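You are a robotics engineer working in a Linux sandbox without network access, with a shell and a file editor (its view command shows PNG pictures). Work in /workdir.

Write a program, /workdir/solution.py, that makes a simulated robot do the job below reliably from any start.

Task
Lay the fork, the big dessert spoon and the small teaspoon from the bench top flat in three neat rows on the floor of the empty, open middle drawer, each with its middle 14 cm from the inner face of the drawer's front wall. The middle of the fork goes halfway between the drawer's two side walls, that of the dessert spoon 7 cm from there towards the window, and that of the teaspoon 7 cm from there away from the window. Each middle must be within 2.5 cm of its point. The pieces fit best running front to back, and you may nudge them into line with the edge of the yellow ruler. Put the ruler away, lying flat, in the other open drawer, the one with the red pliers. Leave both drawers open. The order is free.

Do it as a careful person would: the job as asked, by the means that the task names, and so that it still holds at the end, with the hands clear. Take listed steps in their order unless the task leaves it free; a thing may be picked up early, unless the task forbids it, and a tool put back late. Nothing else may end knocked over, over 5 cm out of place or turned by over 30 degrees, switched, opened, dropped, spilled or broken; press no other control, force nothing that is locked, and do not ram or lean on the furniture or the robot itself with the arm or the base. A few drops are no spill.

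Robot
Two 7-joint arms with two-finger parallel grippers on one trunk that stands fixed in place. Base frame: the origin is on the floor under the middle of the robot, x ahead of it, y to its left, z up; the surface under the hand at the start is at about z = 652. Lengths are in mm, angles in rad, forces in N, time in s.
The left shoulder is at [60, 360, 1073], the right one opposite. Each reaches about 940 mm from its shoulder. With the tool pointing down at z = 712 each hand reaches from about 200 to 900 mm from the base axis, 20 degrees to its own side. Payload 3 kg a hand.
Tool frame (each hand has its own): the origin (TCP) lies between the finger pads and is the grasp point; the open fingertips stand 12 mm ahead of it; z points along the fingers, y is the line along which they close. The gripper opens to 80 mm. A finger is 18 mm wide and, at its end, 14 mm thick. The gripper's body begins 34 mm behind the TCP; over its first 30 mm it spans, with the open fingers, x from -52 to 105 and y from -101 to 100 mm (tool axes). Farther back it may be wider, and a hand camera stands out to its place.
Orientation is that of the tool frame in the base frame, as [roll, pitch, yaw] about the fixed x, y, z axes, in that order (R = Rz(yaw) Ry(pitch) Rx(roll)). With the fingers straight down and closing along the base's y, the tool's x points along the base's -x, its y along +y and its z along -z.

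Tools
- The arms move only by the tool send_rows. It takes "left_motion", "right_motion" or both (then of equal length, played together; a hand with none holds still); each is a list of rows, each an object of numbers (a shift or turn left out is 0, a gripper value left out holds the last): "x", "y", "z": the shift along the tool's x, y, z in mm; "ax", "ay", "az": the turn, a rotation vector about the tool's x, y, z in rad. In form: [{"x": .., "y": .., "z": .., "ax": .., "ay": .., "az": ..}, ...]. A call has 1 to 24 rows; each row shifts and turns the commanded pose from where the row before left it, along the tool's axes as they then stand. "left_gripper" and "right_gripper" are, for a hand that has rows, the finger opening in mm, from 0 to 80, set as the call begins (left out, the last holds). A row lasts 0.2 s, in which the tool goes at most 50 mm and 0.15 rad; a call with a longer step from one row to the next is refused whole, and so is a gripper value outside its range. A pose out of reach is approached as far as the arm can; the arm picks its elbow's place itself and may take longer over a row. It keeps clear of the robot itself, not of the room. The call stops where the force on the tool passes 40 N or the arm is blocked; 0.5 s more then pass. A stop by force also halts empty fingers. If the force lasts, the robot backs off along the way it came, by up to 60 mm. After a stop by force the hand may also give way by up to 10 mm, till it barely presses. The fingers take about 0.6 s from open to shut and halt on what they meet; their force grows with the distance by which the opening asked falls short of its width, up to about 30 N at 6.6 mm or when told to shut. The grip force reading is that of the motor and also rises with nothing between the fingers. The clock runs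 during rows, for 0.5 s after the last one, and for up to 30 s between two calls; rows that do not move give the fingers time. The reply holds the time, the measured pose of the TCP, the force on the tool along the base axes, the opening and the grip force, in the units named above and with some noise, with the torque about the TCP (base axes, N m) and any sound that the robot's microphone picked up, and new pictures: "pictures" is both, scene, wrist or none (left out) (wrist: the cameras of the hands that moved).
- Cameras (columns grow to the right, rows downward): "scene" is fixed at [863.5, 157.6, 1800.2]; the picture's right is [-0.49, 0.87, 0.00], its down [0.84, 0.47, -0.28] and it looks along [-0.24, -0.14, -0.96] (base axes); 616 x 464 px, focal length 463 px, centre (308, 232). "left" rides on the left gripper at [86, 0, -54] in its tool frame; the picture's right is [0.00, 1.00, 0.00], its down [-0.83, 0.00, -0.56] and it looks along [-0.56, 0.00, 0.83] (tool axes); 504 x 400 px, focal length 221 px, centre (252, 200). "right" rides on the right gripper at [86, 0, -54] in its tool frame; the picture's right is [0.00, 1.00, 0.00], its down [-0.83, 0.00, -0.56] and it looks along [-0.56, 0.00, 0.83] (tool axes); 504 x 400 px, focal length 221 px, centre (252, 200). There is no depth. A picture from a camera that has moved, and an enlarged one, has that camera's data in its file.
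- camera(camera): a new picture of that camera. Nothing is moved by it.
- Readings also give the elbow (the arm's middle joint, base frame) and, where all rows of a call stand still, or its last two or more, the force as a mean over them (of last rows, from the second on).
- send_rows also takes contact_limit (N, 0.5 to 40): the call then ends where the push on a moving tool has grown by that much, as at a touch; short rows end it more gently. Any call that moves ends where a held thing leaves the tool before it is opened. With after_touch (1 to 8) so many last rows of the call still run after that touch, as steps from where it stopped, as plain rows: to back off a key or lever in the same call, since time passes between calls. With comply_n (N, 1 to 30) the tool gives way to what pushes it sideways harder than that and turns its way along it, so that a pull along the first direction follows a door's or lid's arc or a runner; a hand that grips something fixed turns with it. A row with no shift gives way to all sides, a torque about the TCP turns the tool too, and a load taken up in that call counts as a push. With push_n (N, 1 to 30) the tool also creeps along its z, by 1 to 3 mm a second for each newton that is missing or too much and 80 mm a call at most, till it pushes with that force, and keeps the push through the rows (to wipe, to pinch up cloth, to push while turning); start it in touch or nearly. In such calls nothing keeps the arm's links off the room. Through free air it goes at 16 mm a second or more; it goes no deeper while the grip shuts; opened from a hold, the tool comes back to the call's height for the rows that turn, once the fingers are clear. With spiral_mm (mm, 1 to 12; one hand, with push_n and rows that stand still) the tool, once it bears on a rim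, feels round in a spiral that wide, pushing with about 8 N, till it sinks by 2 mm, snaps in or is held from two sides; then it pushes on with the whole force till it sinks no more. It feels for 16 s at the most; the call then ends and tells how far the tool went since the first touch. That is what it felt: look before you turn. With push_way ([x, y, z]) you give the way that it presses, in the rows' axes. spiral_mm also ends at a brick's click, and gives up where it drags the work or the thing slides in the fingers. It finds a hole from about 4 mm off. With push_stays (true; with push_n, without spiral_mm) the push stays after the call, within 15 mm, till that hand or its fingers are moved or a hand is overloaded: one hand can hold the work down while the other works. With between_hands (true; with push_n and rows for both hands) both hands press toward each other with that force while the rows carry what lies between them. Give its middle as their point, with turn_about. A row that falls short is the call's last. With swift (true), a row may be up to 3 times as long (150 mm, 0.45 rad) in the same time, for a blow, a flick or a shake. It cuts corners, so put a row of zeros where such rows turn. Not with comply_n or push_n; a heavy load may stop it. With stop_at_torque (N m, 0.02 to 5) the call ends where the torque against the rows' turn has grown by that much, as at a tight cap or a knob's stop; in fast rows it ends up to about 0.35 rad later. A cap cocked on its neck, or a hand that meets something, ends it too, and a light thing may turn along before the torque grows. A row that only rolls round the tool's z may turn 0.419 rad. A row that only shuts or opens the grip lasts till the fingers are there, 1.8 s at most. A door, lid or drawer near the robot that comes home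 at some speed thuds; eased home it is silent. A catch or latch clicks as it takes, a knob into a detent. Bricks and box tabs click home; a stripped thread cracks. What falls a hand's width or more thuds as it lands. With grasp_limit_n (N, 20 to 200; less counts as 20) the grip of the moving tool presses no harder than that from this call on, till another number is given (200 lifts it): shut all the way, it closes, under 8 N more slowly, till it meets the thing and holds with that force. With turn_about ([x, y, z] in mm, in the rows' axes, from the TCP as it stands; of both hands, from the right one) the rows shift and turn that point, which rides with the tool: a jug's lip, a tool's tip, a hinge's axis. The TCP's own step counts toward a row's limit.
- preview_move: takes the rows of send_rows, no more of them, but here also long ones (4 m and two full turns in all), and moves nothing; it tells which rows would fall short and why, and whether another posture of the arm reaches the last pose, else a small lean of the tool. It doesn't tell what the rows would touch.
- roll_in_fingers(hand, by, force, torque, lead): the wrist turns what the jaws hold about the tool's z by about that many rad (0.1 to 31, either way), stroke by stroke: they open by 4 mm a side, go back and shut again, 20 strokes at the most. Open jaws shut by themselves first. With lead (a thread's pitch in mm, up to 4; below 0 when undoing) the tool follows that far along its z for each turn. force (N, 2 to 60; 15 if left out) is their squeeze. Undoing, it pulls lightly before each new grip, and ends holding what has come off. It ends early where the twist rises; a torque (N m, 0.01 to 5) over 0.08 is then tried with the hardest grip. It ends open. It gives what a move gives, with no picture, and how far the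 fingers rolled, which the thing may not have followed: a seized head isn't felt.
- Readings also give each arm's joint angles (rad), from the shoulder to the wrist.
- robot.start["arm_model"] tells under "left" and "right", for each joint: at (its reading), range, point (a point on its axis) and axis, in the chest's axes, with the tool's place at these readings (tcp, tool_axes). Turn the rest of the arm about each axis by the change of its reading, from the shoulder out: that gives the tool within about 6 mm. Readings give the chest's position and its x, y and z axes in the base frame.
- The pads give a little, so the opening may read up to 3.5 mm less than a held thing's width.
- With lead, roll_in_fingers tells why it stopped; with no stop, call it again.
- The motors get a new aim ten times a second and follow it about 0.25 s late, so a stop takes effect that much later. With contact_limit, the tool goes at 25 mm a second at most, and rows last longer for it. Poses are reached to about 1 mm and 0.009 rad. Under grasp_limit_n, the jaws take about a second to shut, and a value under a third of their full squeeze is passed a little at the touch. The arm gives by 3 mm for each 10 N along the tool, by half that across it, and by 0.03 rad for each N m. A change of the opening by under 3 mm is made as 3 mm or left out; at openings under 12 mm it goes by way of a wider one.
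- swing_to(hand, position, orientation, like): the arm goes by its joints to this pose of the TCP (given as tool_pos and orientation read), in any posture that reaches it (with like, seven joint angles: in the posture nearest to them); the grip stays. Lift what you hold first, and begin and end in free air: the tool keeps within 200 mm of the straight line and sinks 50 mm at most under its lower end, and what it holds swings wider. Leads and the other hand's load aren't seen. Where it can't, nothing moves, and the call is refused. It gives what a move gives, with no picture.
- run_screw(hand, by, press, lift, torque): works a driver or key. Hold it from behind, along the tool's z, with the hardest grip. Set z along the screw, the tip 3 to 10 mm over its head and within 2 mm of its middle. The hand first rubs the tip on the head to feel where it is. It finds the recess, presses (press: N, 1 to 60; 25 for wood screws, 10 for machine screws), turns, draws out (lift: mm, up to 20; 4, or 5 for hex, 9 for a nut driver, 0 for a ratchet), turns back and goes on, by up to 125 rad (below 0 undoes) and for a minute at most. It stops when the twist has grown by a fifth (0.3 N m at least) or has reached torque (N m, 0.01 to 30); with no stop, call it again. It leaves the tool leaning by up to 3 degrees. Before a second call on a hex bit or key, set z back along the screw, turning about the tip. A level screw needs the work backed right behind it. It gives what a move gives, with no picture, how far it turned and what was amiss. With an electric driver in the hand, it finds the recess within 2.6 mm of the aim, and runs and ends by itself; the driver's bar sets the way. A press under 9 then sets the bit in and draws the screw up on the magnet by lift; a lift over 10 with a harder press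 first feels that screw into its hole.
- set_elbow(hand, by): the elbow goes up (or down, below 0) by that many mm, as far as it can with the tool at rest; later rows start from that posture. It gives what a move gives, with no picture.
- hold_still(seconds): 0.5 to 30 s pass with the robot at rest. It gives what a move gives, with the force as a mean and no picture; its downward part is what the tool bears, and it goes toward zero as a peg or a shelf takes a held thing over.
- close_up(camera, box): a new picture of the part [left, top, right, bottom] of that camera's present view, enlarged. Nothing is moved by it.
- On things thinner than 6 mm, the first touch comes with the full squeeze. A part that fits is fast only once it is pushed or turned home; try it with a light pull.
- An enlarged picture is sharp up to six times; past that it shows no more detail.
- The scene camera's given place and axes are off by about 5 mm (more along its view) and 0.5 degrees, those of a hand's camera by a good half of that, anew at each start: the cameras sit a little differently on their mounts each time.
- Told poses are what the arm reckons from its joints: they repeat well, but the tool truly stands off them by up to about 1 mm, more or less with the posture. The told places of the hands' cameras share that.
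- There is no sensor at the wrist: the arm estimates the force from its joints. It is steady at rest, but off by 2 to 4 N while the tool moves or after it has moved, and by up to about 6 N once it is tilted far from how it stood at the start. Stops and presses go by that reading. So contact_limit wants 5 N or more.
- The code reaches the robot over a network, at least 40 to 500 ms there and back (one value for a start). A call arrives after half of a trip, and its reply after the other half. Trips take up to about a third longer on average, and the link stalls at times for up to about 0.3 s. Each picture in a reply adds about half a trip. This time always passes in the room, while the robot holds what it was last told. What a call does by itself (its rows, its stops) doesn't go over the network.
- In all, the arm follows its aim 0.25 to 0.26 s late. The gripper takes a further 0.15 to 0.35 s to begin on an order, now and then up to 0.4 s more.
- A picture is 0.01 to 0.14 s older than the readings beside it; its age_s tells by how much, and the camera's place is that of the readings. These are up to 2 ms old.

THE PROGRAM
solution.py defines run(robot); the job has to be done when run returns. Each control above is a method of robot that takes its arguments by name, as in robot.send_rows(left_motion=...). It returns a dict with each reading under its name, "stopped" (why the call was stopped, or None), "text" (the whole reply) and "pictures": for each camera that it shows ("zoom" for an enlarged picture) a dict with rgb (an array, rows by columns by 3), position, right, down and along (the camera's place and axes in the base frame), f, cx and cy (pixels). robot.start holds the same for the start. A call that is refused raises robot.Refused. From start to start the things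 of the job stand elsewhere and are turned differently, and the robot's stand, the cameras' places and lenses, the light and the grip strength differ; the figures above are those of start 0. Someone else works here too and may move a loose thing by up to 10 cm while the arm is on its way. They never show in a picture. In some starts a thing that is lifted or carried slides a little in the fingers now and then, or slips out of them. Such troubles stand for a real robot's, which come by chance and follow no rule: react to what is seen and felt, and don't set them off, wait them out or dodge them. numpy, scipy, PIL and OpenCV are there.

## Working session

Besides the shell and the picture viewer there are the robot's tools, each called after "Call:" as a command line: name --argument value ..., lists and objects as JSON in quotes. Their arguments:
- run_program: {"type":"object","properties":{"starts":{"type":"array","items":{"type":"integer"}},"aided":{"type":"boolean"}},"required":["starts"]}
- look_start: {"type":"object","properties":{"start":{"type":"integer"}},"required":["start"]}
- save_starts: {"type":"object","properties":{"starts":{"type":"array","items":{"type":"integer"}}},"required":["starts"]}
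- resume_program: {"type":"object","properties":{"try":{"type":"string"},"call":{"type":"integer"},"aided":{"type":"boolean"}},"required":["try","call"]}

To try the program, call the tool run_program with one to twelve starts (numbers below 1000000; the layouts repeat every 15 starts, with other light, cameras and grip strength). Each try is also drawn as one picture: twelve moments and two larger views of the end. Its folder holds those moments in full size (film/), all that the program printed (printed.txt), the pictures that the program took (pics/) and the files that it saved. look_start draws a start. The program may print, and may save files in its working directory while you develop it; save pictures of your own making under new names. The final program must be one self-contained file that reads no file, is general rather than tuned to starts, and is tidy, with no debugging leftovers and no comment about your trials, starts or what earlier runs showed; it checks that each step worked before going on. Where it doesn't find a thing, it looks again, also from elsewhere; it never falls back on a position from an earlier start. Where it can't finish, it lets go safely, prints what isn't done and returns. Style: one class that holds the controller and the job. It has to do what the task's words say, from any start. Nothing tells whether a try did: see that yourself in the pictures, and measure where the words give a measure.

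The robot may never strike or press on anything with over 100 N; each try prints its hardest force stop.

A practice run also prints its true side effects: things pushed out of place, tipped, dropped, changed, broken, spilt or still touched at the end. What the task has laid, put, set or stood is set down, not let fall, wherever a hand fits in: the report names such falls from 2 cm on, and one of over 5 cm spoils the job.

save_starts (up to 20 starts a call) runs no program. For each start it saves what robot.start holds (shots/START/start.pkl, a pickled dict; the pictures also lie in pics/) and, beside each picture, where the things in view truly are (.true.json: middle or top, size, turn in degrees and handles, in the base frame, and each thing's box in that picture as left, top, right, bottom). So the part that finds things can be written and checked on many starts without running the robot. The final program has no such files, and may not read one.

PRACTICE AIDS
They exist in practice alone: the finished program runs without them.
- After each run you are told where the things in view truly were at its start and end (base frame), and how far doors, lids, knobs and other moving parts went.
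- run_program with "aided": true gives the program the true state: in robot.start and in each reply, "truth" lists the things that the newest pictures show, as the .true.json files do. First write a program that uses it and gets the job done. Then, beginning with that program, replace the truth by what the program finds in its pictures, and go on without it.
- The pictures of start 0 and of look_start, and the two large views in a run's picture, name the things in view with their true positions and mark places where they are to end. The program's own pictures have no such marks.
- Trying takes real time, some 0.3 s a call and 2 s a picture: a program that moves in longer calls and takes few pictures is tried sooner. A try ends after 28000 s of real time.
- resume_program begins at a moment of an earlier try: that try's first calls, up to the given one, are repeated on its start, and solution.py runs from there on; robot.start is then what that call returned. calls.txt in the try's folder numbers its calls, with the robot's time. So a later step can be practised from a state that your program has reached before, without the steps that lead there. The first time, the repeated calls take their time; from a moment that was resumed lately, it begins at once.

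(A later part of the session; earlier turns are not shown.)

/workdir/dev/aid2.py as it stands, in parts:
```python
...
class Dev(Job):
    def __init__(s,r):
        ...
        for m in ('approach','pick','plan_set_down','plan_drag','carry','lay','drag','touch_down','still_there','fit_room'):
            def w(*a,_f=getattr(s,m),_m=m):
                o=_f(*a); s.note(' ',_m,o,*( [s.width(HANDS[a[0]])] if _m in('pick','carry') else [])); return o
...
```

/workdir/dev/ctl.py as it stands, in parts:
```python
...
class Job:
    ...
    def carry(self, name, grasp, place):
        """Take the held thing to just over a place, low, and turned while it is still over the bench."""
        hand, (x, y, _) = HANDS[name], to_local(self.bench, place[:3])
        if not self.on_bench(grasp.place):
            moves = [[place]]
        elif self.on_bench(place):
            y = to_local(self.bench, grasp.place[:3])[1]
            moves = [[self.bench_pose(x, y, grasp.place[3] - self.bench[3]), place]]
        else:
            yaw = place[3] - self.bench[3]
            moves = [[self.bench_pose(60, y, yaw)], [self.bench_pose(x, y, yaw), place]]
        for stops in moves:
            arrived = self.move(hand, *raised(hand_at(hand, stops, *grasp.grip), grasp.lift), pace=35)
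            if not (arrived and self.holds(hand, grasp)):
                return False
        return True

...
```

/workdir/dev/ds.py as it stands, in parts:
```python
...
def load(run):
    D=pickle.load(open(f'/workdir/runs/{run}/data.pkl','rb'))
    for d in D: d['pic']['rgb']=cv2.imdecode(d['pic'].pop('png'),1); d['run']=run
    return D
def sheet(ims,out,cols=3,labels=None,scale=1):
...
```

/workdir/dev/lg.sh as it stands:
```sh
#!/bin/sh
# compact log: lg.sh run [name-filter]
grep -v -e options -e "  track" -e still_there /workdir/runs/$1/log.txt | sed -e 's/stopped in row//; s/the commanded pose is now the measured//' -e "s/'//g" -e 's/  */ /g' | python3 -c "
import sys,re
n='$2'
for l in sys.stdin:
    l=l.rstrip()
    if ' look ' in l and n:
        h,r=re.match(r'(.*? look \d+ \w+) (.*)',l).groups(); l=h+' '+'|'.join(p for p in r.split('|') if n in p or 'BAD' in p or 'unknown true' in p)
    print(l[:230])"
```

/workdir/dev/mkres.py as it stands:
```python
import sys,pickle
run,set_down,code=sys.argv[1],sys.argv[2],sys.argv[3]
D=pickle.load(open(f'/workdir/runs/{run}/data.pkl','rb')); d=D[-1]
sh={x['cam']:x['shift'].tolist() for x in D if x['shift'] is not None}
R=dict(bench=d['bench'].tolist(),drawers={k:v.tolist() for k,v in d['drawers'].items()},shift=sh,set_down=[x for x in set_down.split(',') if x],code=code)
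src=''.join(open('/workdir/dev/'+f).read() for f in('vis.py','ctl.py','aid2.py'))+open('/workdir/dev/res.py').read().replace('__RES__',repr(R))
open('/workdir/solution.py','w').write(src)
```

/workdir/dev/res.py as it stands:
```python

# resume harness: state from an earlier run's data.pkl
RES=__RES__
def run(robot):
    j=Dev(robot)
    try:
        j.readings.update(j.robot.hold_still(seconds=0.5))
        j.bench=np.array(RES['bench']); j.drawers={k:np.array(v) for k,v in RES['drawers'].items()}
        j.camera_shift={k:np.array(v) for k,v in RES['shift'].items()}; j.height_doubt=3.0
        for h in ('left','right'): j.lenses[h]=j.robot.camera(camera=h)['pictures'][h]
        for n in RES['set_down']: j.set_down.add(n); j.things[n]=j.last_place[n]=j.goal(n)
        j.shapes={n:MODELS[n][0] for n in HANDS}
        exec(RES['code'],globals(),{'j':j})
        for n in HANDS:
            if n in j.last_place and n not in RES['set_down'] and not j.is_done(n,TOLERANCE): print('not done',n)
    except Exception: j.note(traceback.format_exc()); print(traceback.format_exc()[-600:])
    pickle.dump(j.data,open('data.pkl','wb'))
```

Call:
resume_program --try "014_start21" --call 101 --aided true

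```text
start 21: the program ran to its end; ended at 225 s after 26 calls; force stops 0; side effects: ruler tipped; ruler was dropped, not set down; picture: runs/018_start21/film.png
truly, at the start (base frame, mm): fork middle [761.0, 176.0, 811.0], turned -10.0 degrees; silverware drawer inside top [540.0, 200.0, 652.0], turned -90.0 degrees; dessert spoon middle [802.0, 282.0, 809.0], turned 15.0 degrees; teaspoon middle [753.0, 95.0, 807.0], turned -20.0 degrees; ruler middle [708.0, -231.0, 801.0], turned -90.0 degrees; tool drawer inside top [540.0, -265.0, 652.0], turned -90.0 degrees; punch lever middle [925.0, -460.0, 1048.0], turned to -0.0 degrees (shut 0.0, open 80.0); punch pin middle [900.0, -460.0, 873.0], slid to 0.0 (shut 0.0, open 16.0); silverware drawer middle [525.0, 200.0, 674.0], slid to 330.0 (shut 0.0, open 330.0); tool drawer middle [525.0, -265.0, 674.0], slid to 330.0 (shut 0.0, open 330.0)
truly, at the end (base frame, mm): fork middle [527.0, 197.0, 663.0], turned 0.0 degrees; silverware drawer inside top [540.0, 200.0, 652.0], turned -90.0 degrees; dessert spoon middle [525.0, 266.0, 661.0], turned -1.0 degrees; teaspoon middle [524.0, 127.0, 659.0], turned 3.0 degrees; ruler middle [520.0, -269.0, 653.0], turned -89.0 degrees; tool drawer inside top [540.0, -265.0, 652.0], turned -90.0 degrees; tool drawer middle [525.0, -265.0, 674.0], slid to 330.0 (shut 0.0, open 330.0); pliers middle [437.0, -172.0, 660.0], turned -86.0 degrees; silverware drawer middle [525.0, 200.0, 674.0], slid to 330.0 (shut 0.0, open 330.0)
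truly, parts that move: punch lever turns from 0 (shut) to 80 (open) degrees: -0 at the start, -0 to -0 on the way, -0 at the end; punch pin slides from 0 (shut) to 16 (open) mm: 0 at the start, 0 to 0 on the way, 0 at the end; silverware drawer slides from 0 (shut) to 330 (open) mm: 330 at the start, 330 to 330 on the way, 330 at the end; tool drawer slides from 0 (shut) to 330 (open) mm: 330 at the start, 330 to 330 on the way, 330 at the end; wall lamp switch turns from -25 (shut) to 25 (open) degrees: 25 at the start, 25 to 25 on the way, 25 at the end
n)
                                        ~~~~~~~~~~~~~~^^^
  File "solution.py", line 876, in handle
    worked = grasp is not None and self.pick(name, grasp) and self.lay(name, grasp)
                                   ~~~~~~~~~^^^^^^^^^^^^^
  File "solution.py", line 960, in w
    o=_f(*a); s.note(' ',_m,o,*( [s.width(HANDS[a[0]])] if _m in('pick','carry') else [])); return o
  File "solution.py", line 784, in pick
    over = self.touch_down(hand, raised(grasp.pose, grasp.rise), beyond=0 if grasp.rise else 9)
TypeError: Dev.__init__.<locals>.w() got an unexpected keyword argument 'beyond'
```

```bash
cd /workdir && dev/lg.sh 018_start21 | head -50; grep options runs/018_start21/log.txt | head
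```

```text
175 look 0 drawer ruler: [ 593.56 -202.28 652.5 1.55] 0.26 err 1 1 -1d t165 BAD |
175 ===== ruler
175 plan_drag {start: [597.23, -282.36, 688.73, -0.02, 0.3], way: [-74.81, -66.96, 0.0, 0.0, 0.0], opening: 0.0, cost: 3.34}
188 touch_down 2.27
192 MISS [521.4, -349.0, 671.0, -0.02, 0.3] [522.42, -349.32, 691.0, -0.02, 0.3]
192 drag False
195 look 1 drawer ruler: [ 565.54 -225.97 652.5 -1.56] err -0 -1 -0d t180 |
195 ===== ruler
195 plan_drag {start: [565.54, -225.97, 667.8, 0.01, 0.0], way: [-46.79, -43.27, 0.0, 0.0, 0.0], opening: 0.0, cost: 0.0}
208 touch_down 0.0
210 drag True
213 look 2 drawer ruler: [ 518.98 -270.03 652.5 1.59] err 1 -1 -0d t180 |
213 ===== ruler
223 low 3 ruler: [ 520.48 -270.01 652.5 1.59] err 1 0 0d t180
225 approach {place: [520.48, -270.01, 652.5, 1.59], grip: [-4.0, 3.14, 0.0], pose: [520.56, -274.0, 664.8, -1.55, 0.0], opening: 58.0, width: 34.0, rise: 0.0, firm: False, lift: 32.0}
225 Traceback (most recent call last):
 File "solution.py", line 1007, in run
 exec(RES[code],globals(),{j:j})
 ~~~~^^^^^^^^^^^^^^^^^^^^^^^^^^^^^^^
 File "<string>", line 1, in <module>
 File "solution.py", line 902, in put_away
 self.handle(name)
 ~~~~~~~~~~~^^^^^^
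 File "solution.py", line 986, in handle
 def handle(s,n): s.note(=====,n); super().handle(n)
 ~~~~~~~~~~~~~~^^^
 File "solution.py", line 876, in handle
 worked = grasp is not None and self.pick(name, grasp) and self.lay(name, grasp)
 ~~~~~~~~~^^^^^^^^^^^^^
 File "solution.py", line 960, in w
 o=_f(*a); s.note( ,_m,o,*( [s.width(HANDS[a[0]])] if _m in(pick,carry) else [])); return o
 File "solution.py", line 784, in pick
 over = self.touch_down(hand, raised(grasp.pose, grasp.rise), beyond=0 if grasp.rise else 9)
TypeError: Dev.__init__.<locals>.w() got an unexpected keyword argument beyond

175     options [[0.26, 0.26]]
195     options [[0.61, 0.61]]
213     options [[0.53, 0.53]]
```

```bash
cd /workdir/dev && sed -i 's/def w(\*a,_f=getattr(s,m),_m=m):/def w(*a,_f=getattr(s,m),_m=m,**k):/; s/o=_f(\*a); s.note(. .,_m,o/o=_f(*a,**k); s.note(" ",_m,o/' aid2.py && grep -n "_m=m" -A1 aid2.py && python mkres.py 014_start21 "" "j.last_place['ruler']=j.goal('ruler'); j.put_away(['ruler']); j.park('right')" && python -m py_compile ../solution.py
```

```text
31:            def w(*a,_f=getattr(s,m),_m=m,**k):
32-                o=_f(*a,**k); s.note(" ",_m,o,*( [s.width(HANDS[a[0]])] if _m in('pick','carry') else [])); return o
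```

Call:
resume_program --try "014_start21" --call 101 --aided true

```text
start 21: the program ran to its end; ended at 250 s after 39 calls; force stops 0; side effects: ruler tipped; picture: runs/019_start21/film.png
truly, at the start (base frame, mm): fork middle [761.0, 176.0, 811.0], turned -10.0 degrees; silverware drawer inside top [540.0, 200.0, 652.0], turned -90.0 degrees; dessert spoon middle [802.0, 282.0, 809.0], turned 15.0 degrees; teaspoon middle [753.0, 95.0, 807.0], turned -20.0 degrees; ruler middle [708.0, -231.0, 801.0], turned -90.0 degrees; tool drawer inside top [540.0, -265.0, 652.0], turned -90.0 degrees; punch lever middle [925.0, -460.0, 1048.0], turned to -0.0 degrees (shut 0.0, open 80.0); punch pin middle [900.0, -460.0, 873.0], slid to 0.0 (shut 0.0, open 16.0); silverware drawer middle [525.0, 200.0, 674.0], slid to 330.0 (shut 0.0, open 330.0); tool drawer middle [525.0, -265.0, 674.0], slid to 330.0 (shut 0.0, open 330.0)
truly, at the end (base frame, mm): fork middle [527.0, 197.0, 663.0], turned 0.0 degrees; silverware drawer inside top [540.0, 200.0, 652.0], turned -90.0 degrees; dessert spoon middle [525.0, 266.0, 661.0], turned -1.0 degrees; teaspoon middle [524.0, 127.0, 659.0], turned 3.0 degrees; ruler middle [519.0, -270.0, 653.0], turned -90.0 degrees; tool drawer inside top [540.0, -265.0, 652.0], turned -90.0 degrees; wall lamp switch middle [520.0, -605.0, 1125.0], turned to 25.0 degrees (shut -25.0, open 25.0); tool drawer middle [525.0, -265.0, 674.0], slid to 330.0 (shut 0.0, open 330.0); silverware drawer middle [525.0, 200.0, 674.0], slid to 330.0 (shut 0.0, open 330.0); pliers middle [437.0, -172.0, 660.0], turned -86.0 degrees; punch pin middle [900.0, -460.0, 873.0], slid to 0.0 (shut 0.0, open 16.0)
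truly, parts that move: punch lever turns from 0 (shut) to 80 (open) degrees: -0 at the start, -0 to -0 on the way, -0 at the end; punch pin slides from 0 (shut) to 16 (open) mm: 0 at the start, 0 to 0 on the way, 0 at the end; silverware drawer slides from 0 (shut) to 330 (open) mm: 330 at the start, 330 to 330 on the way, 330 at the end; tool drawer slides from 0 (shut) to 330 (open) mm: 330 at the start, 330 to 330 on the way, 330 at the end; wall lamp switch turns from -25 (shut) to 25 (open) degrees: 25 at the start, 25 to 25 on the way, 25 at the end
```

```bash
cd /workdir && dev/lg.sh 019_start21 | tail -n +12 | head -40
```

```text
213 look 2 drawer ruler: [ 519.68 -268.64 652.5 1.57] err 1 -0 0d t180 |
213 ===== ruler
223 low 3 ruler: [ 520.18 -268.65 652.5 1.58] err 1 0 0d t180
225 approach {place: [520.18, -268.65, 652.5, 1.58], grip: [0.0, 3.14, 0.0], pose: [520.18, -268.65, 664.8, -1.56, 0.0], opening: 58.0, width: 34.0, rise: 0.0, firm: False, lift: 32.0}
229 touch_down -0.2
232 pick True 33.0
232 plan_set_down [518.75, -269.24, 652.3, 1.57]
233 carry True 33.0
237 touch_down 0.1
239 lay True
245 look 4 drawer ruler: [ 518.4 -270.44 652.3 -1.57] err 0 -1 0d t180 |
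```

```bash
cd /workdir/dev; python -c "
from ds import *
a=load('014_start21');b=load('019_start21')
sheet([a[18]['pic']['rgb'],a[20]['pic']['rgb'],b[3]['pic']['rgb'],b[4]['pic']['rgb']],'/tmp/a.png',2,scale=1.4)
print(a[18]['truth']['ruler'],b[4]['truth']['ruler'])"
```

```text
{'name': 'ruler', 'centre': [708.0, -231.0, 801.0], 'size': [312.0, 34.0, 3.0], 'yaw': -90.0, 'tilt': 0, 'foot_top_z': [800.0, 803.0]} {'name': 'ruler', 'centre': [519.0, -270.0, 653.0], 'size': [312.0, 34.0, 3.0], 'yaw': -90.0, 'tilt': 180, 'foot_top_z': [652.0, 655.0]}
```

View /tmp/a.png

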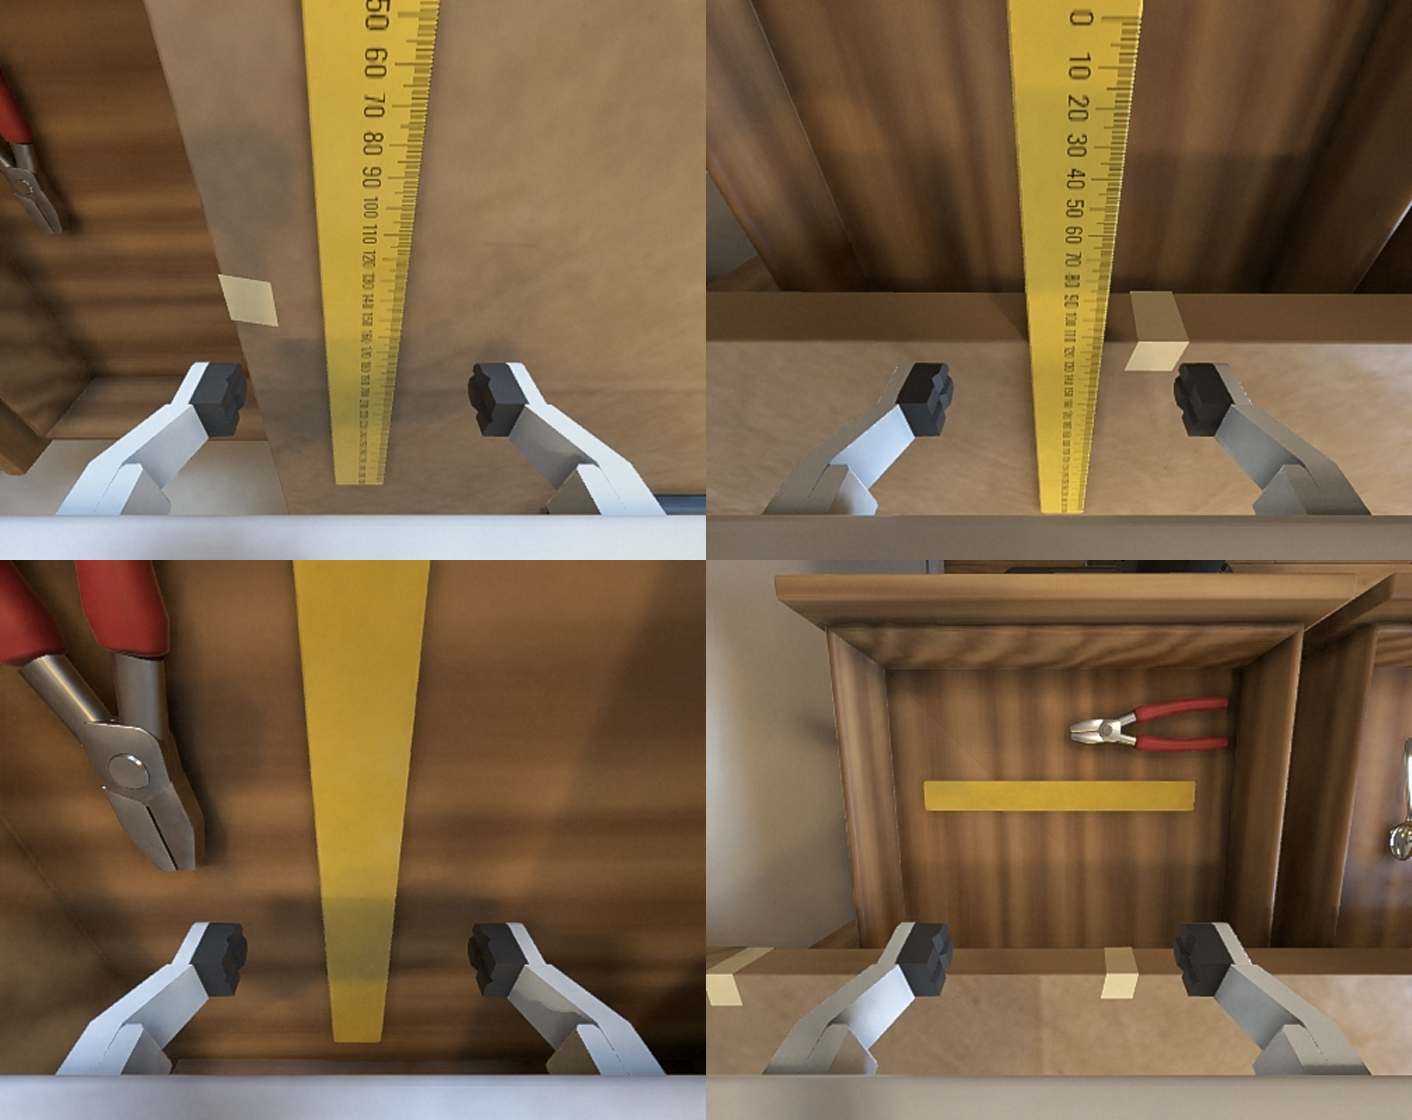

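```bash
cd /workdir && sed -i 's/\*raised(hand_at(hand, stops, \*grasp.grip), grasp.lift), pace=35)/*raised(hand_at(hand, stops, *grasp.grip), grasp.lift))/' dev/ctl.py && cat dev/vis.py dev/ctl.py dev/aid2.py > solution.py && python -m py_compile solution.py && grep -n "grasp.lift))" solution.py
```

```text
597:        ways = raised(np.linspace(start, poses, 8), max(CARRY, grasp.lift))
767:        hand, over = HANDS[name], raised(grasp.pose, max(CARRY, grasp.lift))
775:        arrived = self.travel(hand, raised(grasp.pose, max(CARRY, grasp.lift)), pace=10, opening=grasp.opening)
811:            arrived = self.move(hand, *raised(hand_at(hand, stops, *grasp.grip), grasp.lift))
```

Call:
run_program --starts '[24,25,26,27,28,29,30,31,32,33,34,35]' --aided true

```text
start 24: the program ran to its end; ended at 152 s after 92 calls; force stops 0; side effects: none; picture: runs/020_start24/film.png
truly, at the start (base frame, mm): fork middle [738.0, 140.0, 811.0], turned -10.0 degrees; silverware drawer inside top [490.0, 150.0, 652.0], turned -90.0 degrees; dessert spoon middle [759.0, 263.0, 809.0], turned 15.0 degrees; teaspoon middle [699.0, 26.0, 807.0], turned -20.0 degrees; ruler middle [705.0, -179.0, 801.0], turned -60.0 degrees; tool drawer inside top [490.0, -315.0, 652.0], turned -90.0 degrees; tool drawer middle [475.0, -315.0, 674.0], slid to 330.0 (shut 0.0, open 330.0); pliers middle [387.0, -222.0, 660.0], turned -86.0 degrees; silverware drawer middle [475.0, 150.0, 674.0], slid to 330.0 (shut 0.0, open 330.0)
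truly, at the end (base frame, mm): fork middle [480.0, 150.0, 663.0], turned 0.0 degrees; silverware drawer inside top [490.0, 150.0, 652.0], turned -90.0 degrees; dessert spoon middle [476.0, 219.0, 661.0], turned -1.0 degrees; teaspoon middle [476.0, 80.0, 659.0], turned -1.0 degrees; ruler middle [474.0, -313.0, 653.0], turned -90.0 degrees; tool drawer inside top [490.0, -315.0, 652.0], turned -90.0 degrees; tool drawer middle [475.0, -315.0, 674.0], slid to 330.0 (shut 0.0, open 330.0); silverware drawer middle [475.0, 150.0, 674.0], slid to 330.0 (shut 0.0, open 330.0); pliers middle [387.0, -222.0, 660.0], turned -86.0 degrees; punch pin middle [850.0, -510.0, 873.0], slid to 0.0 (shut 0.0, open 16.0); punch lever middle [875.0, -510.0, 1048.0], turned to -0.0 degrees (shut 0.0, open 80.0)
truly, parts that move: tool drawer slides from 0 (shut) to 330 (open) mm: 330 at the start, 330 to 330 on the way, 330 at the end; silverware drawer slides from 0 (shut) to 330 (open) mm: 330 at the start, 330 to 330 on the way, 330 at the end; silver blank length turns from 0 (shut) to 75 (open) degrees: 0 at the start, 0 to 0 on the way, 0 at the end; silver blank length turns from 0 (shut) to 75 (open) degrees: 0 at the start, 0 to 0 on the way, 0 at the end; silver blank length turns from 0 (shut) to 75 (open) degrees: 0 at the start, 0 to 0 on the way, 0 at the end; silver blank length turns from 0 (shut) to 75 (open) degrees: 0 at the start, 0 to 0 on the way, 0 at the end; silver blank length turns from 0 (shut) to 75 (open) degrees: 0 at the start, 0 to 0 on the way, 0 at the end; punch pin slides from 0 (shut) to 16 (open) mm: 0 at the start, 0 to 0 on the way, 0 at the end

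start 25: the program ran to its end; ended at 147 s after 94 calls; force stops 0; side effects: none; picture: runs/020_start25/film.png
truly, at the start (base frame, mm): fork middle [780.0, 130.0, 811.0], turned -10.0 degrees; silverware drawer inside top [540.0, 150.0, 652.0], turned -90.0 degrees; dessert spoon middle [798.0, 246.0, 809.0], turned 15.0 degrees; teaspoon middle [753.0, 7.0, 807.0], turned -20.0 degrees; ruler middle [755.0, -148.0, 801.0], turned 151.0 degrees; tool drawer inside top [540.0, -315.0, 652.0], turned -90.0 degrees; tool drawer middle [525.0, -315.0, 674.0], slid to 330.0 (shut 0.0, open 330.0); silverware drawer middle [525.0, 150.0, 674.0], slid to 330.0 (shut 0.0, open 330.0); pliers middle [437.0, -222.0, 660.0], turned -86.0 degrees
truly, at the end (base frame, mm): fork middle [523.0, 148.0, 663.0], turned 1.0 degrees; silverware drawer inside top [540.0, 150.0, 652.0], turned -90.0 degrees; dessert spoon middle [520.0, 218.0, 661.0], turned 1.0 degrees; teaspoon middle [519.0, 78.0, 659.0], turned 1.0 degrees; ruler middle [518.0, -314.0, 653.0], turned 89.0 degrees; tool drawer inside top [540.0, -315.0, 652.0], turned -90.0 degrees; tool drawer middle [525.0, -315.0, 674.0], slid to 330.0 (shut 0.0, open 330.0); silverware drawer middle [525.0, 150.0, 674.0], slid to 330.0 (shut 0.0, open 330.0); pliers middle [437.0, -222.0, 660.0], turned -86.0 degrees; punch pin middle [900.0, -510.0, 873.0], slid to 0.0 (shut 0.0, open 16.0); punch lever middle [925.0, -510.0, 1048.0], turned to -0.0 degrees (shut 0.0, open 80.0)
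truly, parts that move: tool drawer slides from 0 (shut) to 330 (open) mm: 330 at the start, 330 to 330 on the way, 330 at the end; silverware drawer slides from 0 (shut) to 330 (open) mm: 330 at the start, 330 to 330 on the way, 330 at the end; silver blank length turns from 0 (shut) to 75 (open) degrees: 0 at the start, 0 to 0 on the way, 0 at the end; silver blank length turns from 0 (shut) to 75 (open) degrees: 0 at the start, 0 to 0 on the way, 0 at the end; silver blank length turns from 0 (shut) to 75 (open) degrees: 0 at the start, 0 to 0 on the way, 0 at the end; silver blank length turns from 0 (shut) to 75 (open) degrees: 0 at the start, 0 to 0 on the way, 0 at the end; punch pin slides from 0 (shut) to 16 (open) mm: 0 at the start, 0 to 0 on the way, 0 at the end; punch lever turns from 0 (shut) to 80 (open) degrees: -0 at the start, -0 to -0 on the way, -0 at the end

start 26: the program ran to its end; ended at 179 s after 97 calls; force stops 0; side effects: none; picture: runs/020_start26/film.png
truly, at the start (base frame, mm): fork middle [781.0, 214.0, 811.0], turned -10.0 degrees; silverware drawer inside top [540.0, 200.0, 652.0], turned -90.0 degrees; dessert spoon middle [799.0, 300.0, 809.0], turned 15.0 degrees; teaspoon middle [796.0, 95.0, 807.0], turned -20.0 degrees; ruler middle [774.0, -236.0, 801.0], turned 103.0 degrees; tool drawer inside top [540.0, -265.0, 652.0], turned -90.0 degrees; silverware drawer middle [525.0, 200.0, 674.0], slid to 330.0 (shut 0.0, open 330.0); tool drawer middle [525.0, -265.0, 674.0], slid to 330.0 (shut 0.0, open 330.0); punch lever middle [925.0, -460.0, 1048.0], turned to -0.0 degrees (shut 0.0, open 80.0); punch pin middle [900.0, -460.0, 873.0], slid to 0.0 (shut 0.0, open 16.0); steel dish middle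 [1039.0, -151.0, 814.0], turned -90.0 degrees; blue masking tape roll middle [1044.0, -142.0, 816.0], turned -90.0 degrees
truly, at the end (base frame, mm): fork middle [525.0, 199.0, 663.0], turned 0.0 degrees; silverware drawer inside top [540.0, 200.0, 652.0], turned -90.0 degrees; dessert spoon middle [521.0, 268.0, 661.0], turned 1.0 degrees; teaspoon middle [523.0, 128.0, 659.0], turned -1.0 degrees; ruler middle [519.0, -268.0, 653.0], turned -90.0 degrees; tool drawer inside top [540.0, -265.0, 652.0], turned -90.0 degrees; tool drawer middle [525.0, -265.0, 674.0], slid to 330.0 (shut 0.0, open 330.0); silverware drawer middle [525.0, 200.0, 674.0], slid to 330.0 (shut 0.0, open 330.0); pliers middle [437.0, -172.0, 660.0], turned -86.0 degrees; punch pin middle [900.0, -460.0, 873.0], slid to 0.0 (shut 0.0, open 16.0); punch lever middle [925.0, -460.0, 1048.0], turned to -0.0 degrees (shut 0.0, open 80.0)
truly, parts that move: silverware drawer slides from 0 (shut) to 330 (open) mm: 330 at the start, 330 to 330 on the way, 330 at the end; tool drawer slides from 0 (shut) to 330 (open) mm: 330 at the start, 330 to 330 on the way, 330 at the end; punch lever turns from 0 (shut) to 80 (open) degrees: -0 at the start, -0 to -0 on the way, -0 at the end; punch pin slides from 0 (shut) to 16 (open) mm: 0 at the start, 0 to 0 on the way, 0 at the end; silver blank length turns from 0 (shut) to 75 (open) degrees: 0 at the start, 0 to 0 on the way, 0 at the end; silver blank length turns from 0 (shut) to 75 (open) degrees: 0 at the start, 0 to 0 on the way, 0 at the end

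start 27: the program ran to its end; ended at 214 s after 113 calls; force stops 0; side effects: none; picture: runs/020_start27/film.png
truly, at the start (base frame, mm): fork middle [779.0, 212.0, 811.0], turned -10.0 degrees; silverware drawer inside top [540.0, 250.0, 652.0], turned -90.0 degrees; dessert spoon middle [802.0, 338.0, 809.0], turned 15.0 degrees; teaspoon middle [796.0, 125.0, 807.0], turned -20.0 degrees; ruler middle [761.0, -106.0, 801.0], turned 65.0 degrees; tool drawer inside top [540.0, -215.0, 652.0], turned -90.0 degrees; silverware drawer middle [525.0, 250.0, 674.0], slid to 330.0 (shut 0.0, open 330.0); tool drawer middle [525.0, -215.0, 674.0], slid to 330.0 (shut 0.0, open 330.0); pliers middle [437.0, -122.0, 660.0], turned -86.0 degrees
truly, at the end (base frame, mm): fork middle [526.0, 246.0, 663.0], turned 0.0 degrees; silverware drawer inside top [540.0, 250.0, 652.0], turned -90.0 degrees; dessert spoon middle [523.0, 315.0, 661.0], turned -1.0 degrees; teaspoon middle [525.0, 180.0, 659.0], turned 2.0 degrees; ruler middle [519.0, -218.0, 653.0], turned 90.0 degrees; tool drawer inside top [540.0, -215.0, 652.0], turned -90.0 degrees; tool drawer middle [525.0, -215.0, 674.0], slid to 330.0 (shut 0.0, open 330.0); silverware drawer middle [525.0, 250.0, 674.0], slid to 330.0 (shut 0.0, open 330.0); pliers middle [437.0, -122.0, 660.0], turned -86.0 degrees; punch pin middle [900.0, -410.0, 873.0], slid to 0.0 (shut 0.0, open 16.0); punch lever middle [925.0, -410.0, 1048.0], turned to -0.0 degrees (shut 0.0, open 80.0)
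truly, parts that move: silverware drawer slides from 0 (shut) to 330 (open) mm: 330 at the start, 330 to 330 on the way, 330 at the end; tool drawer slides from 0 (shut) to 330 (open) mm: 330 at the start, 330 to 330 on the way, 330 at the end; silver blank length turns from 0 (shut) to 75 (open) degrees: 0 at the start, 0 to 0 on the way, 0 at the end; silver blank length turns from 0 (shut) to 75 (open) degrees: 0 at the start, 0 to 0 on the way, 0 at the end; punch pin slides from 0 (shut) to 16 (open) mm: 0 at the start, 0 to 0 on the way, 0 at the end; punch lever turns from 0 (shut) to 80 (open) degrees: -0 at the start, -0 to -0 on the way, -0 at the end

start 28: the program ran to its end; ended at 185 s after 104 calls; force stops 0; side effects: none; picture: runs/020_start28/film.png
truly, at the start (base frame, mm): fork middle [787.0, 251.0, 811.0], turned -10.0 degrees; silverware drawer inside top [540.0, 250.0, 652.0], turned -90.0 degrees; dessert spoon middle [787.0, 368.0, 809.0], turned 15.0 degrees; teaspoon middle [786.0, 158.0, 807.0], turned -20.0 degrees; ruler middle [812.0, -158.0, 801.0], turned 137.0 degrees; tool drawer inside top [540.0, -215.0, 652.0], turned -90.0 degrees; silverware drawer middle [525.0, 250.0, 674.0], slid to 330.0 (shut 0.0, open 330.0); tool drawer middle [525.0, -215.0, 674.0], slid to 330.0 (shut 0.0, open 330.0); wall lamp switch middle [520.0, -555.0, 1125.0], turned to 25.0 degrees (shut -25.0, open 25.0)
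truly, at the end (base frame, mm): fork middle [526.0, 246.0, 663.0], turned 0.0 degrees; silverware drawer inside top [540.0, 250.0, 652.0], turned -90.0 degrees; dessert spoon middle [524.0, 316.0, 661.0], turned -1.0 degrees; teaspoon middle [526.0, 175.0, 659.0], turned 0.0 degrees; ruler middle [518.0, -218.0, 653.0], turned -90.0 degrees; tool drawer inside top [540.0, -215.0, 652.0], turned -90.0 degrees; wall lamp switch middle [520.0, -555.0, 1125.0], turned to 25.0 degrees (shut -25.0, open 25.0); tool drawer middle [525.0, -215.0, 674.0], slid to 330.0 (shut 0.0, open 330.0); silverware drawer middle [525.0, 250.0, 674.0], slid to 330.0 (shut 0.0, open 330.0); pliers middle [437.0, -122.0, 660.0], turned -86.0 degrees; punch pin middle [900.0, -410.0, 873.0], slid to 0.0 (shut 0.0, open 16.0); punch lever middle [925.0, -410.0, 1048.0], turned to -0.0 degrees (shut 0.0, open 80.0)
truly, parts that move: silverware drawer slides from 0 (shut) to 330 (open) mm: 330 at the start, 330 to 330 on the way, 330 at the end; tool drawer slides from 0 (shut) to 330 (open) mm: 330 at the start, 330 to 330 on the way, 330 at the end; wall lamp switch turns from -25 (shut) to 25 (open) degrees: 25 at the start, 25 to 25 on the way, 25 at the end; punch pin slides from 0 (shut) to 16 (open) mm: 0 at the start, 0 to 0 on the way, 0 at the end; silver blank length turns from 0 (shut) to 75 (open) degrees: 0 at the start, 0 to 0 on the way, 0 at the end; punch lever turns from 0 (shut) to 80 (open) degrees: -0 at the start, -0 to -0 on the way, -0 at the end

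start 29: the program ran to its end; ended at 190 s after 97 calls; force stops 0; side effects: none; picture: runs/020_start29/film.png
truly, at the start (base frame, mm): fork middle [718.0, 143.0, 811.0], turned -10.0 degrees; silverware drawer inside top [490.0, 150.0, 652.0], turned -90.0 degrees; dessert spoon middle [757.0, 245.0, 809.0], turned 15.0 degrees; teaspoon middle [706.0, 10.0, 807.0], turned -20.0 degrees; ruler middle [659.0, -239.0, 801.0], turned 95.0 degrees; tool drawer inside top [490.0, -315.0, 652.0], turned -90.0 degrees; punch lever middle [875.0, -510.0, 1048.0], turned to -0.0 degrees (shut 0.0, open 80.0); punch pin middle [850.0, -510.0, 873.0], slid to 0.0 (shut 0.0, open 16.0); tool drawer middle [475.0, -315.0, 674.0], slid to 330.0 (shut 0.0, open 330.0)
truly, at the end (base frame, mm): fork middle [477.0, 147.0, 663.0], turned 0.0 degrees; silverware drawer inside top [490.0, 150.0, 652.0], turned -90.0 degrees; dessert spoon middle [474.0, 217.0, 661.0], turned -1.0 degrees; teaspoon middle [474.0, 76.0, 659.0], turned -1.0 degrees; ruler middle [468.0, -315.0, 653.0], turned 90.0 degrees; tool drawer inside top [490.0, -315.0, 652.0], turned -90.0 degrees; tool drawer middle [475.0, -315.0, 674.0], slid to 330.0 (shut 0.0, open 330.0); silverware drawer middle [475.0, 150.0, 674.0], slid to 330.0 (shut 0.0, open 330.0); pliers middle [387.0, -222.0, 660.0], turned -86.0 degrees; punch pin middle [850.0, -510.0, 873.0], slid to 0.0 (shut 0.0, open 16.0); punch lever middle [875.0, -510.0, 1048.0], turned to -0.0 degrees (shut 0.0, open 80.0)
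truly, parts that move: punch lever turns from 0 (shut) to 80 (open) degrees: -0 at the start, -0 to -0 on the way, -0 at the end; punch pin slides from 0 (shut) to 16 (open) mm: 0 at the start, 0 to 0 on the way, 0 at the end; tool drawer slides from 0 (shut) to 330 (open) mm: 330 at the start, 330 to 330 on the way, 330 at the end; silverware drawer slides from 0 (shut) to 330 (open) mm: 330 at the start, 330 to 330 on the way, 330 at the end; silver blank length turns from 0 (shut) to 75 (open) degrees: 0 at the start, 0 to 0 on the way, 0 at the end; silver blank length turns from 0 (shut) to 75 (open) degrees: 0 at the start, 0 to 0 on the way, 0 at the end; silver blank length turns from 0 (shut) to 75 (open) degrees: 0 at the start, 0 to 0 on the way, 0 at the end; silver blank length turns from 0 (shut) to 75 (open) degrees: 0 at the start, 0 to 0 on the way, 0 at the end

start 30: the program ran to its end; ended at 164 s after 97 calls; force stops 0; side effects: none; picture: runs/020_start30/film.png
truly, at the start (base frame, mm): fork middle [774.0, 236.0, 811.0], turned -10.0 degrees; silverware drawer inside top [540.0, 250.0, 652.0], turned -90.0 degrees; dessert spoon middle [800.0, 347.0, 809.0], turned 15.0 degrees; teaspoon middle [792.0, 143.0, 807.0], turned -20.0 degrees; ruler middle [806.0, -168.0, 801.0], turned -104.0 degrees; tool drawer inside top [540.0, -215.0, 652.0], turned -90.0 degrees; tool drawer middle [525.0, -215.0, 674.0], slid to 330.0 (shut 0.0, open 330.0); pliers middle [437.0, -122.0, 660.0], turned -86.0 degrees; silverware drawer middle [525.0, 250.0, 674.0], slid to 330.0 (shut 0.0, open 330.0); punch pin middle [900.0, -410.0, 873.0], slid to 0.0 (shut 0.0, open 16.0); punch lever middle [925.0, -410.0, 1048.0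], turned to -0.0 degrees (shut 0.0, open 80.0)
truly, at the end (base frame, mm): fork middle [523.0, 247.0, 663.0], turned 0.0 degrees; silverware drawer inside top [540.0, 250.0, 652.0], turned -90.0 degrees; dessert spoon middle [524.0, 317.0, 661.0], turned -1.0 degrees; teaspoon middle [524.0, 177.0, 659.0], turned 0.0 degrees; ruler middle [521.0, -220.0, 653.0], turned -90.0 degrees; tool drawer inside top [540.0, -215.0, 652.0], turned -90.0 degrees; tool drawer middle [525.0, -215.0, 674.0], slid to 330.0 (shut 0.0, open 330.0); silverware drawer middle [525.0, 250.0, 674.0], slid to 330.0 (shut 0.0, open 330.0); pliers middle [437.0, -122.0, 660.0], turned -86.0 degrees; punch pin middle [900.0, -410.0, 873.0], slid to 0.0 (shut 0.0, open 16.0); punch lever middle [925.0, -410.0, 1048.0], turned to -0.0 degrees (shut 0.0, open 80.0)
truly, parts that move: tool drawer slides from 0 (shut) to 330 (open) mm: 330 at the start, 330 to 330 on the way, 330 at the end; silverware drawer slides from 0 (shut) to 330 (open) mm: 330 at the start, 330 to 330 on the way, 330 at the end; punch pin slides from 0 (shut) to 16 (open) mm: 0 at the start, 0 to 0 on the way, 0 at the end; punch lever turns from 0 (shut) to 80 (open) degrees: -0 at the start, -0 to -0 on the way, -0 at the end; silver blank length turns from 0 (shut) to 75 (open) degrees: 0 at the start, 0 to 0 on the way, 0 at the end

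start 31: the program ran to its end; ended at 153 s after 97 calls; force stops 0; side effects: none; picture: runs/020_start31/film.png
truly, at the start (base frame, mm): fork middle [783.0, 161.0, 811.0], turned -10.0 degrees; silverware drawer inside top [540.0, 200.0, 652.0], turned -90.0 degrees; dessert spoon middle [800.0, 280.0, 809.0], turned 15.0 degrees; teaspoon middle [790.0, 60.0, 807.0], turned -20.0 degrees; ruler middle [798.0, -165.0, 801.0], turned -130.0 degrees; tool drawer inside top [540.0, -265.0, 652.0], turned -90.0 degrees; silverware drawer middle [525.0, 200.0, 674.0], slid to 330.0 (shut 0.0, open 330.0); tool drawer middle [525.0, -265.0, 674.0], slid to 330.0 (shut 0.0, open 330.0)
truly, at the end (base frame, mm): fork middle [524.0, 197.0, 663.0], turned 0.0 degrees; silverware drawer inside top [540.0, 200.0, 652.0], turned -90.0 degrees; dessert spoon middle [523.0, 267.0, 661.0], turned -1.0 degrees; teaspoon middle [524.0, 123.0, 659.0], turned -2.0 degrees; ruler middle [519.0, -264.0, 653.0], turned -90.0 degrees; tool drawer inside top [540.0, -265.0, 652.0], turned -90.0 degrees; tool drawer middle [525.0, -265.0, 674.0], slid to 330.0 (shut 0.0, open 330.0); silverware drawer middle [525.0, 200.0, 674.0], slid to 330.0 (shut 0.0, open 330.0); pliers middle [437.0, -172.0, 660.0], turned -86.0 degrees; punch pin middle [900.0, -460.0, 873.0], slid to 0.0 (shut 0.0, open 16.0); punch lever middle [925.0, -460.0, 1048.0], turned to -0.0 degrees (shut 0.0, open 80.0)
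truly, parts that move: silverware drawer slides from 0 (shut) to 330 (open) mm: 330 at the start, 330 to 330 on the way, 330 at the end; tool drawer slides from 0 (shut) to 330 (open) mm: 330 at the start, 330 to 330 on the way, 330 at the end; silver blank length turns from 0 (shut) to 75 (open) degrees: 0 at the start, 0 to 0 on the way, 0 at the end; silver blank length turns from 0 (shut) to 75 (open) degrees: 0 at the start, 0 to 0 on the way, 0 at the end; silver blank length turns from 0 (shut) to 75 (open) degrees: 0 at the start, 0 to 0 on the way, 0 at the end; punch lever turns from 0 (shut) to 80 (open) degrees: -0 at the start, -0 to -0 on the way, -0 at the end; punch pin slides from 0 (shut) to 16 (open) mm: 0 at the start, 0 to 0 on the way, 0 at the end

start 32: the program ran to its end; ended at 247 s after 141 calls; force stops 0; side effects: none; picture: runs/020_start32/film.png
truly, at the start (base frame, mm): fork middle [780.0, 180.0, 811.0], turned -10.0 degrees; silverware drawer inside top [540.0, 200.0, 652.0], turned -90.0 degrees; dessert spoon middle [799.0, 270.0, 809.0], turned 15.0 degrees; teaspoon middle [780.0, 70.0, 807.0], turned -20.0 degrees; ruler middle [756.0, -223.0, 801.0], turned 74.0 degrees; tool drawer inside top [540.0, -265.0, 652.0], turned -90.0 degrees; silverware drawer middle [525.0, 200.0, 674.0], slid to 330.0 (shut 0.0, open 330.0); tool drawer middle [525.0, -265.0, 674.0], slid to 330.0 (shut 0.0, open 330.0); pliers middle [437.0, -172.0, 660.0], turned -86.0 degrees
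truly, at the end (base frame, mm): fork middle [525.0, 198.0, 663.0], turned 0.0 degrees; silverware drawer inside top [540.0, 200.0, 652.0], turned -90.0 degrees; dessert spoon middle [522.0, 269.0, 661.0], turned 0.0 degrees; teaspoon middle [522.0, 129.0, 659.0], turned -1.0 degrees; ruler middle [520.0, -263.0, 653.0], turned 90.0 degrees; tool drawer inside top [540.0, -265.0, 652.0], turned -90.0 degrees; tool drawer middle [525.0, -265.0, 674.0], slid to 330.0 (shut 0.0, open 330.0); silverware drawer middle [525.0, 200.0, 674.0], slid to 330.0 (shut 0.0, open 330.0); pliers middle [437.0, -172.0, 660.0], turned -86.0 degrees; punch pin middle [900.0, -460.0, 873.0], slid to 0.0 (shut 0.0, open 16.0); punch lever middle [925.0, -460.0, 1048.0], turned to -0.0 degrees (shut 0.0, open 80.0)
truly, parts that move: silverware drawer slides from 0 (shut) to 330 (open) mm: 330 at the start, 330 to 330 on the way, 330 at the end; tool drawer slides from 0 (shut) to 330 (open) mm: 330 at the start, 330 to 330 on the way, 330 at the end; punch pin slides from 0 (shut) to 16 (open) mm: 0 at the start, 0 to 0 on the way, 0 at the end; punch lever turns from 0 (shut) to 80 (open) degrees: -0 at the start, -0 to -0 on the way, -0 at the end; silver blank length turns from 0 (shut) to 75 (open) degrees: 0 at the start, 0 to 0 on the way, 0 at the end

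start 33: the program ran to its end; ended at 248 s after 133 calls; force stops 0; side effects: ruler tipped; picture: runs/020_start33/film.png
truly, at the start (base frame, mm): fork middle [776.0, 142.0, 811.0], turned -10.0 degrees; silverware drawer inside top [540.0, 150.0, 652.0], turned -90.0 degrees; dessert spoon middle [763.0, 270.0, 809.0], turned 15.0 degrees; teaspoon middle [737.0, 56.0, 807.0], turned -20.0 degrees; ruler middle [774.0, -385.0, 801.0], turned -68.0 degrees; tool drawer inside top [540.0, -315.0, 652.0], turned -90.0 degrees; silverware drawer middle [525.0, 150.0, 674.0], slid to 330.0 (shut 0.0, open 330.0); small letter stamp middle [965.0, 253.0, 803.0], turned -96.0 degrees; tool drawer middle [525.0, -315.0, 674.0], slid to 330.0 (shut 0.0, open 330.0)
truly, at the end (base frame, mm): fork middle [528.0, 149.0, 663.0], turned 0.0 degrees; silverware drawer inside top [540.0, 150.0, 652.0], turned -90.0 degrees; dessert spoon middle [525.0, 219.0, 661.0], turned 0.0 degrees; teaspoon middle [520.0, 80.0, 659.0], turned 0.0 degrees; ruler middle [520.0, -316.0, 653.0], turned 90.0 degrees; tool drawer inside top [540.0, -315.0, 652.0], turned -90.0 degrees; tool drawer middle [525.0, -315.0, 674.0], slid to 330.0 (shut 0.0, open 330.0); silverware drawer middle [525.0, 150.0, 674.0], slid to 330.0 (shut 0.0, open 330.0); pliers middle [437.0, -222.0, 660.0], turned -86.0 degrees; punch pin middle [900.0, -510.0, 873.0], slid to 0.0 (shut 0.0, open 16.0); punch lever middle [925.0, -510.0, 1048.0], turned to -0.0 degrees (shut 0.0, open 80.0)
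truly, parts that move: silverware drawer slides from 0 (shut) to 330 (open) mm: 330 at the start, 330 to 330 on the way, 330 at the end; tool drawer slides from 0 (shut) to 330 (open) mm: 330 at the start, 330 to 330 on the way, 330 at the end; punch lever turns from 0 (shut) to 80 (open) degrees: -0 at the start, -0 to -0 on the way, -0 at the end; punch pin slides from 0 (shut) to 16 (open) mm: 0 at the start, 0 to 0 on the way, 0 at the end

start 34: the program ran to its end; ended at 185 s after 97 calls; force stops 0; side effects: none; picture: runs/020_start34/film.png
truly, at the start (base frame, mm): fork middle [786.0, 202.0, 811.0], turned -10.0 degrees; silverware drawer inside top [540.0, 200.0, 652.0], turned -90.0 degrees; dessert spoon middle [780.0, 300.0, 809.0], turned 15.0 degrees; teaspoon middle [730.0, 93.0, 807.0], turned -20.0 degrees; ruler middle [750.0, -127.0, 801.0], turned -145.0 degrees; tool drawer inside top [540.0, -265.0, 652.0], turned -90.0 degrees; tool drawer middle [525.0, -265.0, 674.0], slid to 330.0 (shut 0.0, open 330.0); silverware drawer middle [525.0, 200.0, 674.0], slid to 330.0 (shut 0.0, open 330.0); pliers middle [437.0, -172.0, 660.0], turned -86.0 degrees
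truly, at the end (base frame, mm): fork middle [528.0, 200.0, 663.0], turned 0.0 degrees; silverware drawer inside top [540.0, 200.0, 652.0], turned -90.0 degrees; dessert spoon middle [522.0, 274.0, 661.0], turned 3.0 degrees; teaspoon middle [524.0, 129.0, 659.0], turned 0.0 degrees; ruler middle [521.0, -271.0, 653.0], turned 90.0 degrees; tool drawer inside top [540.0, -265.0, 652.0], turned -90.0 degrees; wall lamp switch middle [520.0, -605.0, 1125.0], turned to 25.0 degrees (shut -25.0, open 25.0); tool drawer middle [525.0, -265.0, 674.0], slid to 330.0 (shut 0.0, open 330.0); silverware drawer middle [525.0, 200.0, 674.0], slid to 330.0 (shut 0.0, open 330.0); pliers middle [437.0, -172.0, 660.0], turned -86.0 degrees; punch pin middle [900.0, -460.0, 873.0], slid to 0.0 (shut 0.0, open 16.0); punch lever middle [925.0, -460.0, 1048.0], turned to -0.0 degrees (shut 0.0, open 80.0)
truly, parts that move: tool drawer slides from 0 (shut) to 330 (open) mm: 330 at the start, 330 to 330 on the way, 330 at the end; silverware drawer slides from 0 (shut) to 330 (open) mm: 330 at the start, 330 to 330 on the way, 330 at the end; wall lamp switch turns from -25 (shut) to 25 (open) degrees: 25 at the start, 25 to 25 on the way, 25 at the end; silver blank length turns from 0 (shut) to 75 (open) degrees: 0 at the start, 0 to 0 on the way, 0 at the end; silver blank length turns from 0 (shut) to 75 (open) degrees: 0 at the start, 0 to 0 on the way, 0 at the end; silver blank length turns from 0 (shut) to 75 (open) degrees: 0 at the start, 0 to 0 on the way, 0 at the end; silver blank length turns from 0 (shut) to 75 (open) degrees: 0 at the start, 0 to 0 on the way, 0 at the end; silver blank length turns from 0 (shut) to 75 (open) degrees: 0 at the start, 0 to 0 on the way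, 0 at the end

start 35: the program ran to its end; ended at 154 s after 92 calls; force stops 0; side effects: none; picture: runs/020_start35/film.png
truly, at the start (base frame, mm): fork middle [761.0, 264.0, 811.0], turned -10.0 degrees; silverware drawer inside top [540.0, 250.0, 652.0], turned -90.0 degrees; dessert spoon middle [780.0, 350.0, 809.0], turned 15.0 degrees; teaspoon middle [788.0, 145.0, 807.0], turned -20.0 degrees; ruler middle [737.0, -169.0, 801.0], turned 136.0 degrees; tool drawer inside top [540.0, -215.0, 652.0], turned -90.0 degrees; pliers middle [437.0, -122.0, 660.0], turned -86.0 degrees; silverware drawer middle [525.0, 250.0, 674.0], slid to 330.0 (shut 0.0, open 330.0); tool drawer middle [525.0, -215.0, 674.0], slid to 330.0 (shut 0.0, open 330.0)
truly, at the end (base frame, mm): fork middle [525.0, 248.0, 663.0], turned 0.0 degrees; silverware drawer inside top [540.0, 250.0, 652.0], turned -90.0 degrees; dessert spoon middle [525.0, 318.0, 661.0], turned -1.0 degrees; teaspoon middle [523.0, 178.0, 659.0], turned 0.0 degrees; ruler middle [519.0, -214.0, 653.0], turned 90.0 degrees; tool drawer inside top [540.0, -215.0, 652.0], turned -90.0 degrees; tool drawer middle [525.0, -215.0, 674.0], slid to 330.0 (shut 0.0, open 330.0); silverware drawer middle [525.0, 250.0, 674.0], slid to 330.0 (shut 0.0, open 330.0); pliers middle [437.0, -122.0, 660.0], turned -86.0 degrees; punch pin middle [900.0, -410.0, 873.0], slid to 0.0 (shut 0.0, open 16.0); punch lever middle [925.0, -410.0, 1048.0], turned to -0.0 degrees (shut 0.0, open 80.0)
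truly, parts that move: silverware drawer slides from 0 (shut) to 330 (open) mm: 330 at the start, 330 to 330 on the way, 330 at the end; tool drawer slides from 0 (shut) to 330 (open) mm: 330 at the start, 330 to 330 on the way, 330 at the end; silver blank length turns from 0 (shut) to 75 (open) degrees: 0 at the start, 0 to 0 on the way, 0 at the end; silver blank length turns from 0 (shut) to 75 (open) degrees: 0 at the start, 0 to 0 on the way, 0 at the end; silver blank length turns from 0 (shut) to 75 (open) degrees: 0 at the start, 0 to 0 on the way, 0 at the end; silver blank length turns from 0 (shut) to 75 (open) degrees: 0 at the start, 0 to 0 on the way, 0 at the end; punch lever turns from 0 (shut) to 80 (open) degrees: -0 at the start, -0 to -0 on the way, -0 at the end; punch pin slides from 0 (shut) to 16 (open) mm: 0 at the start, 0 to 0 on the way, 0 at the end
```

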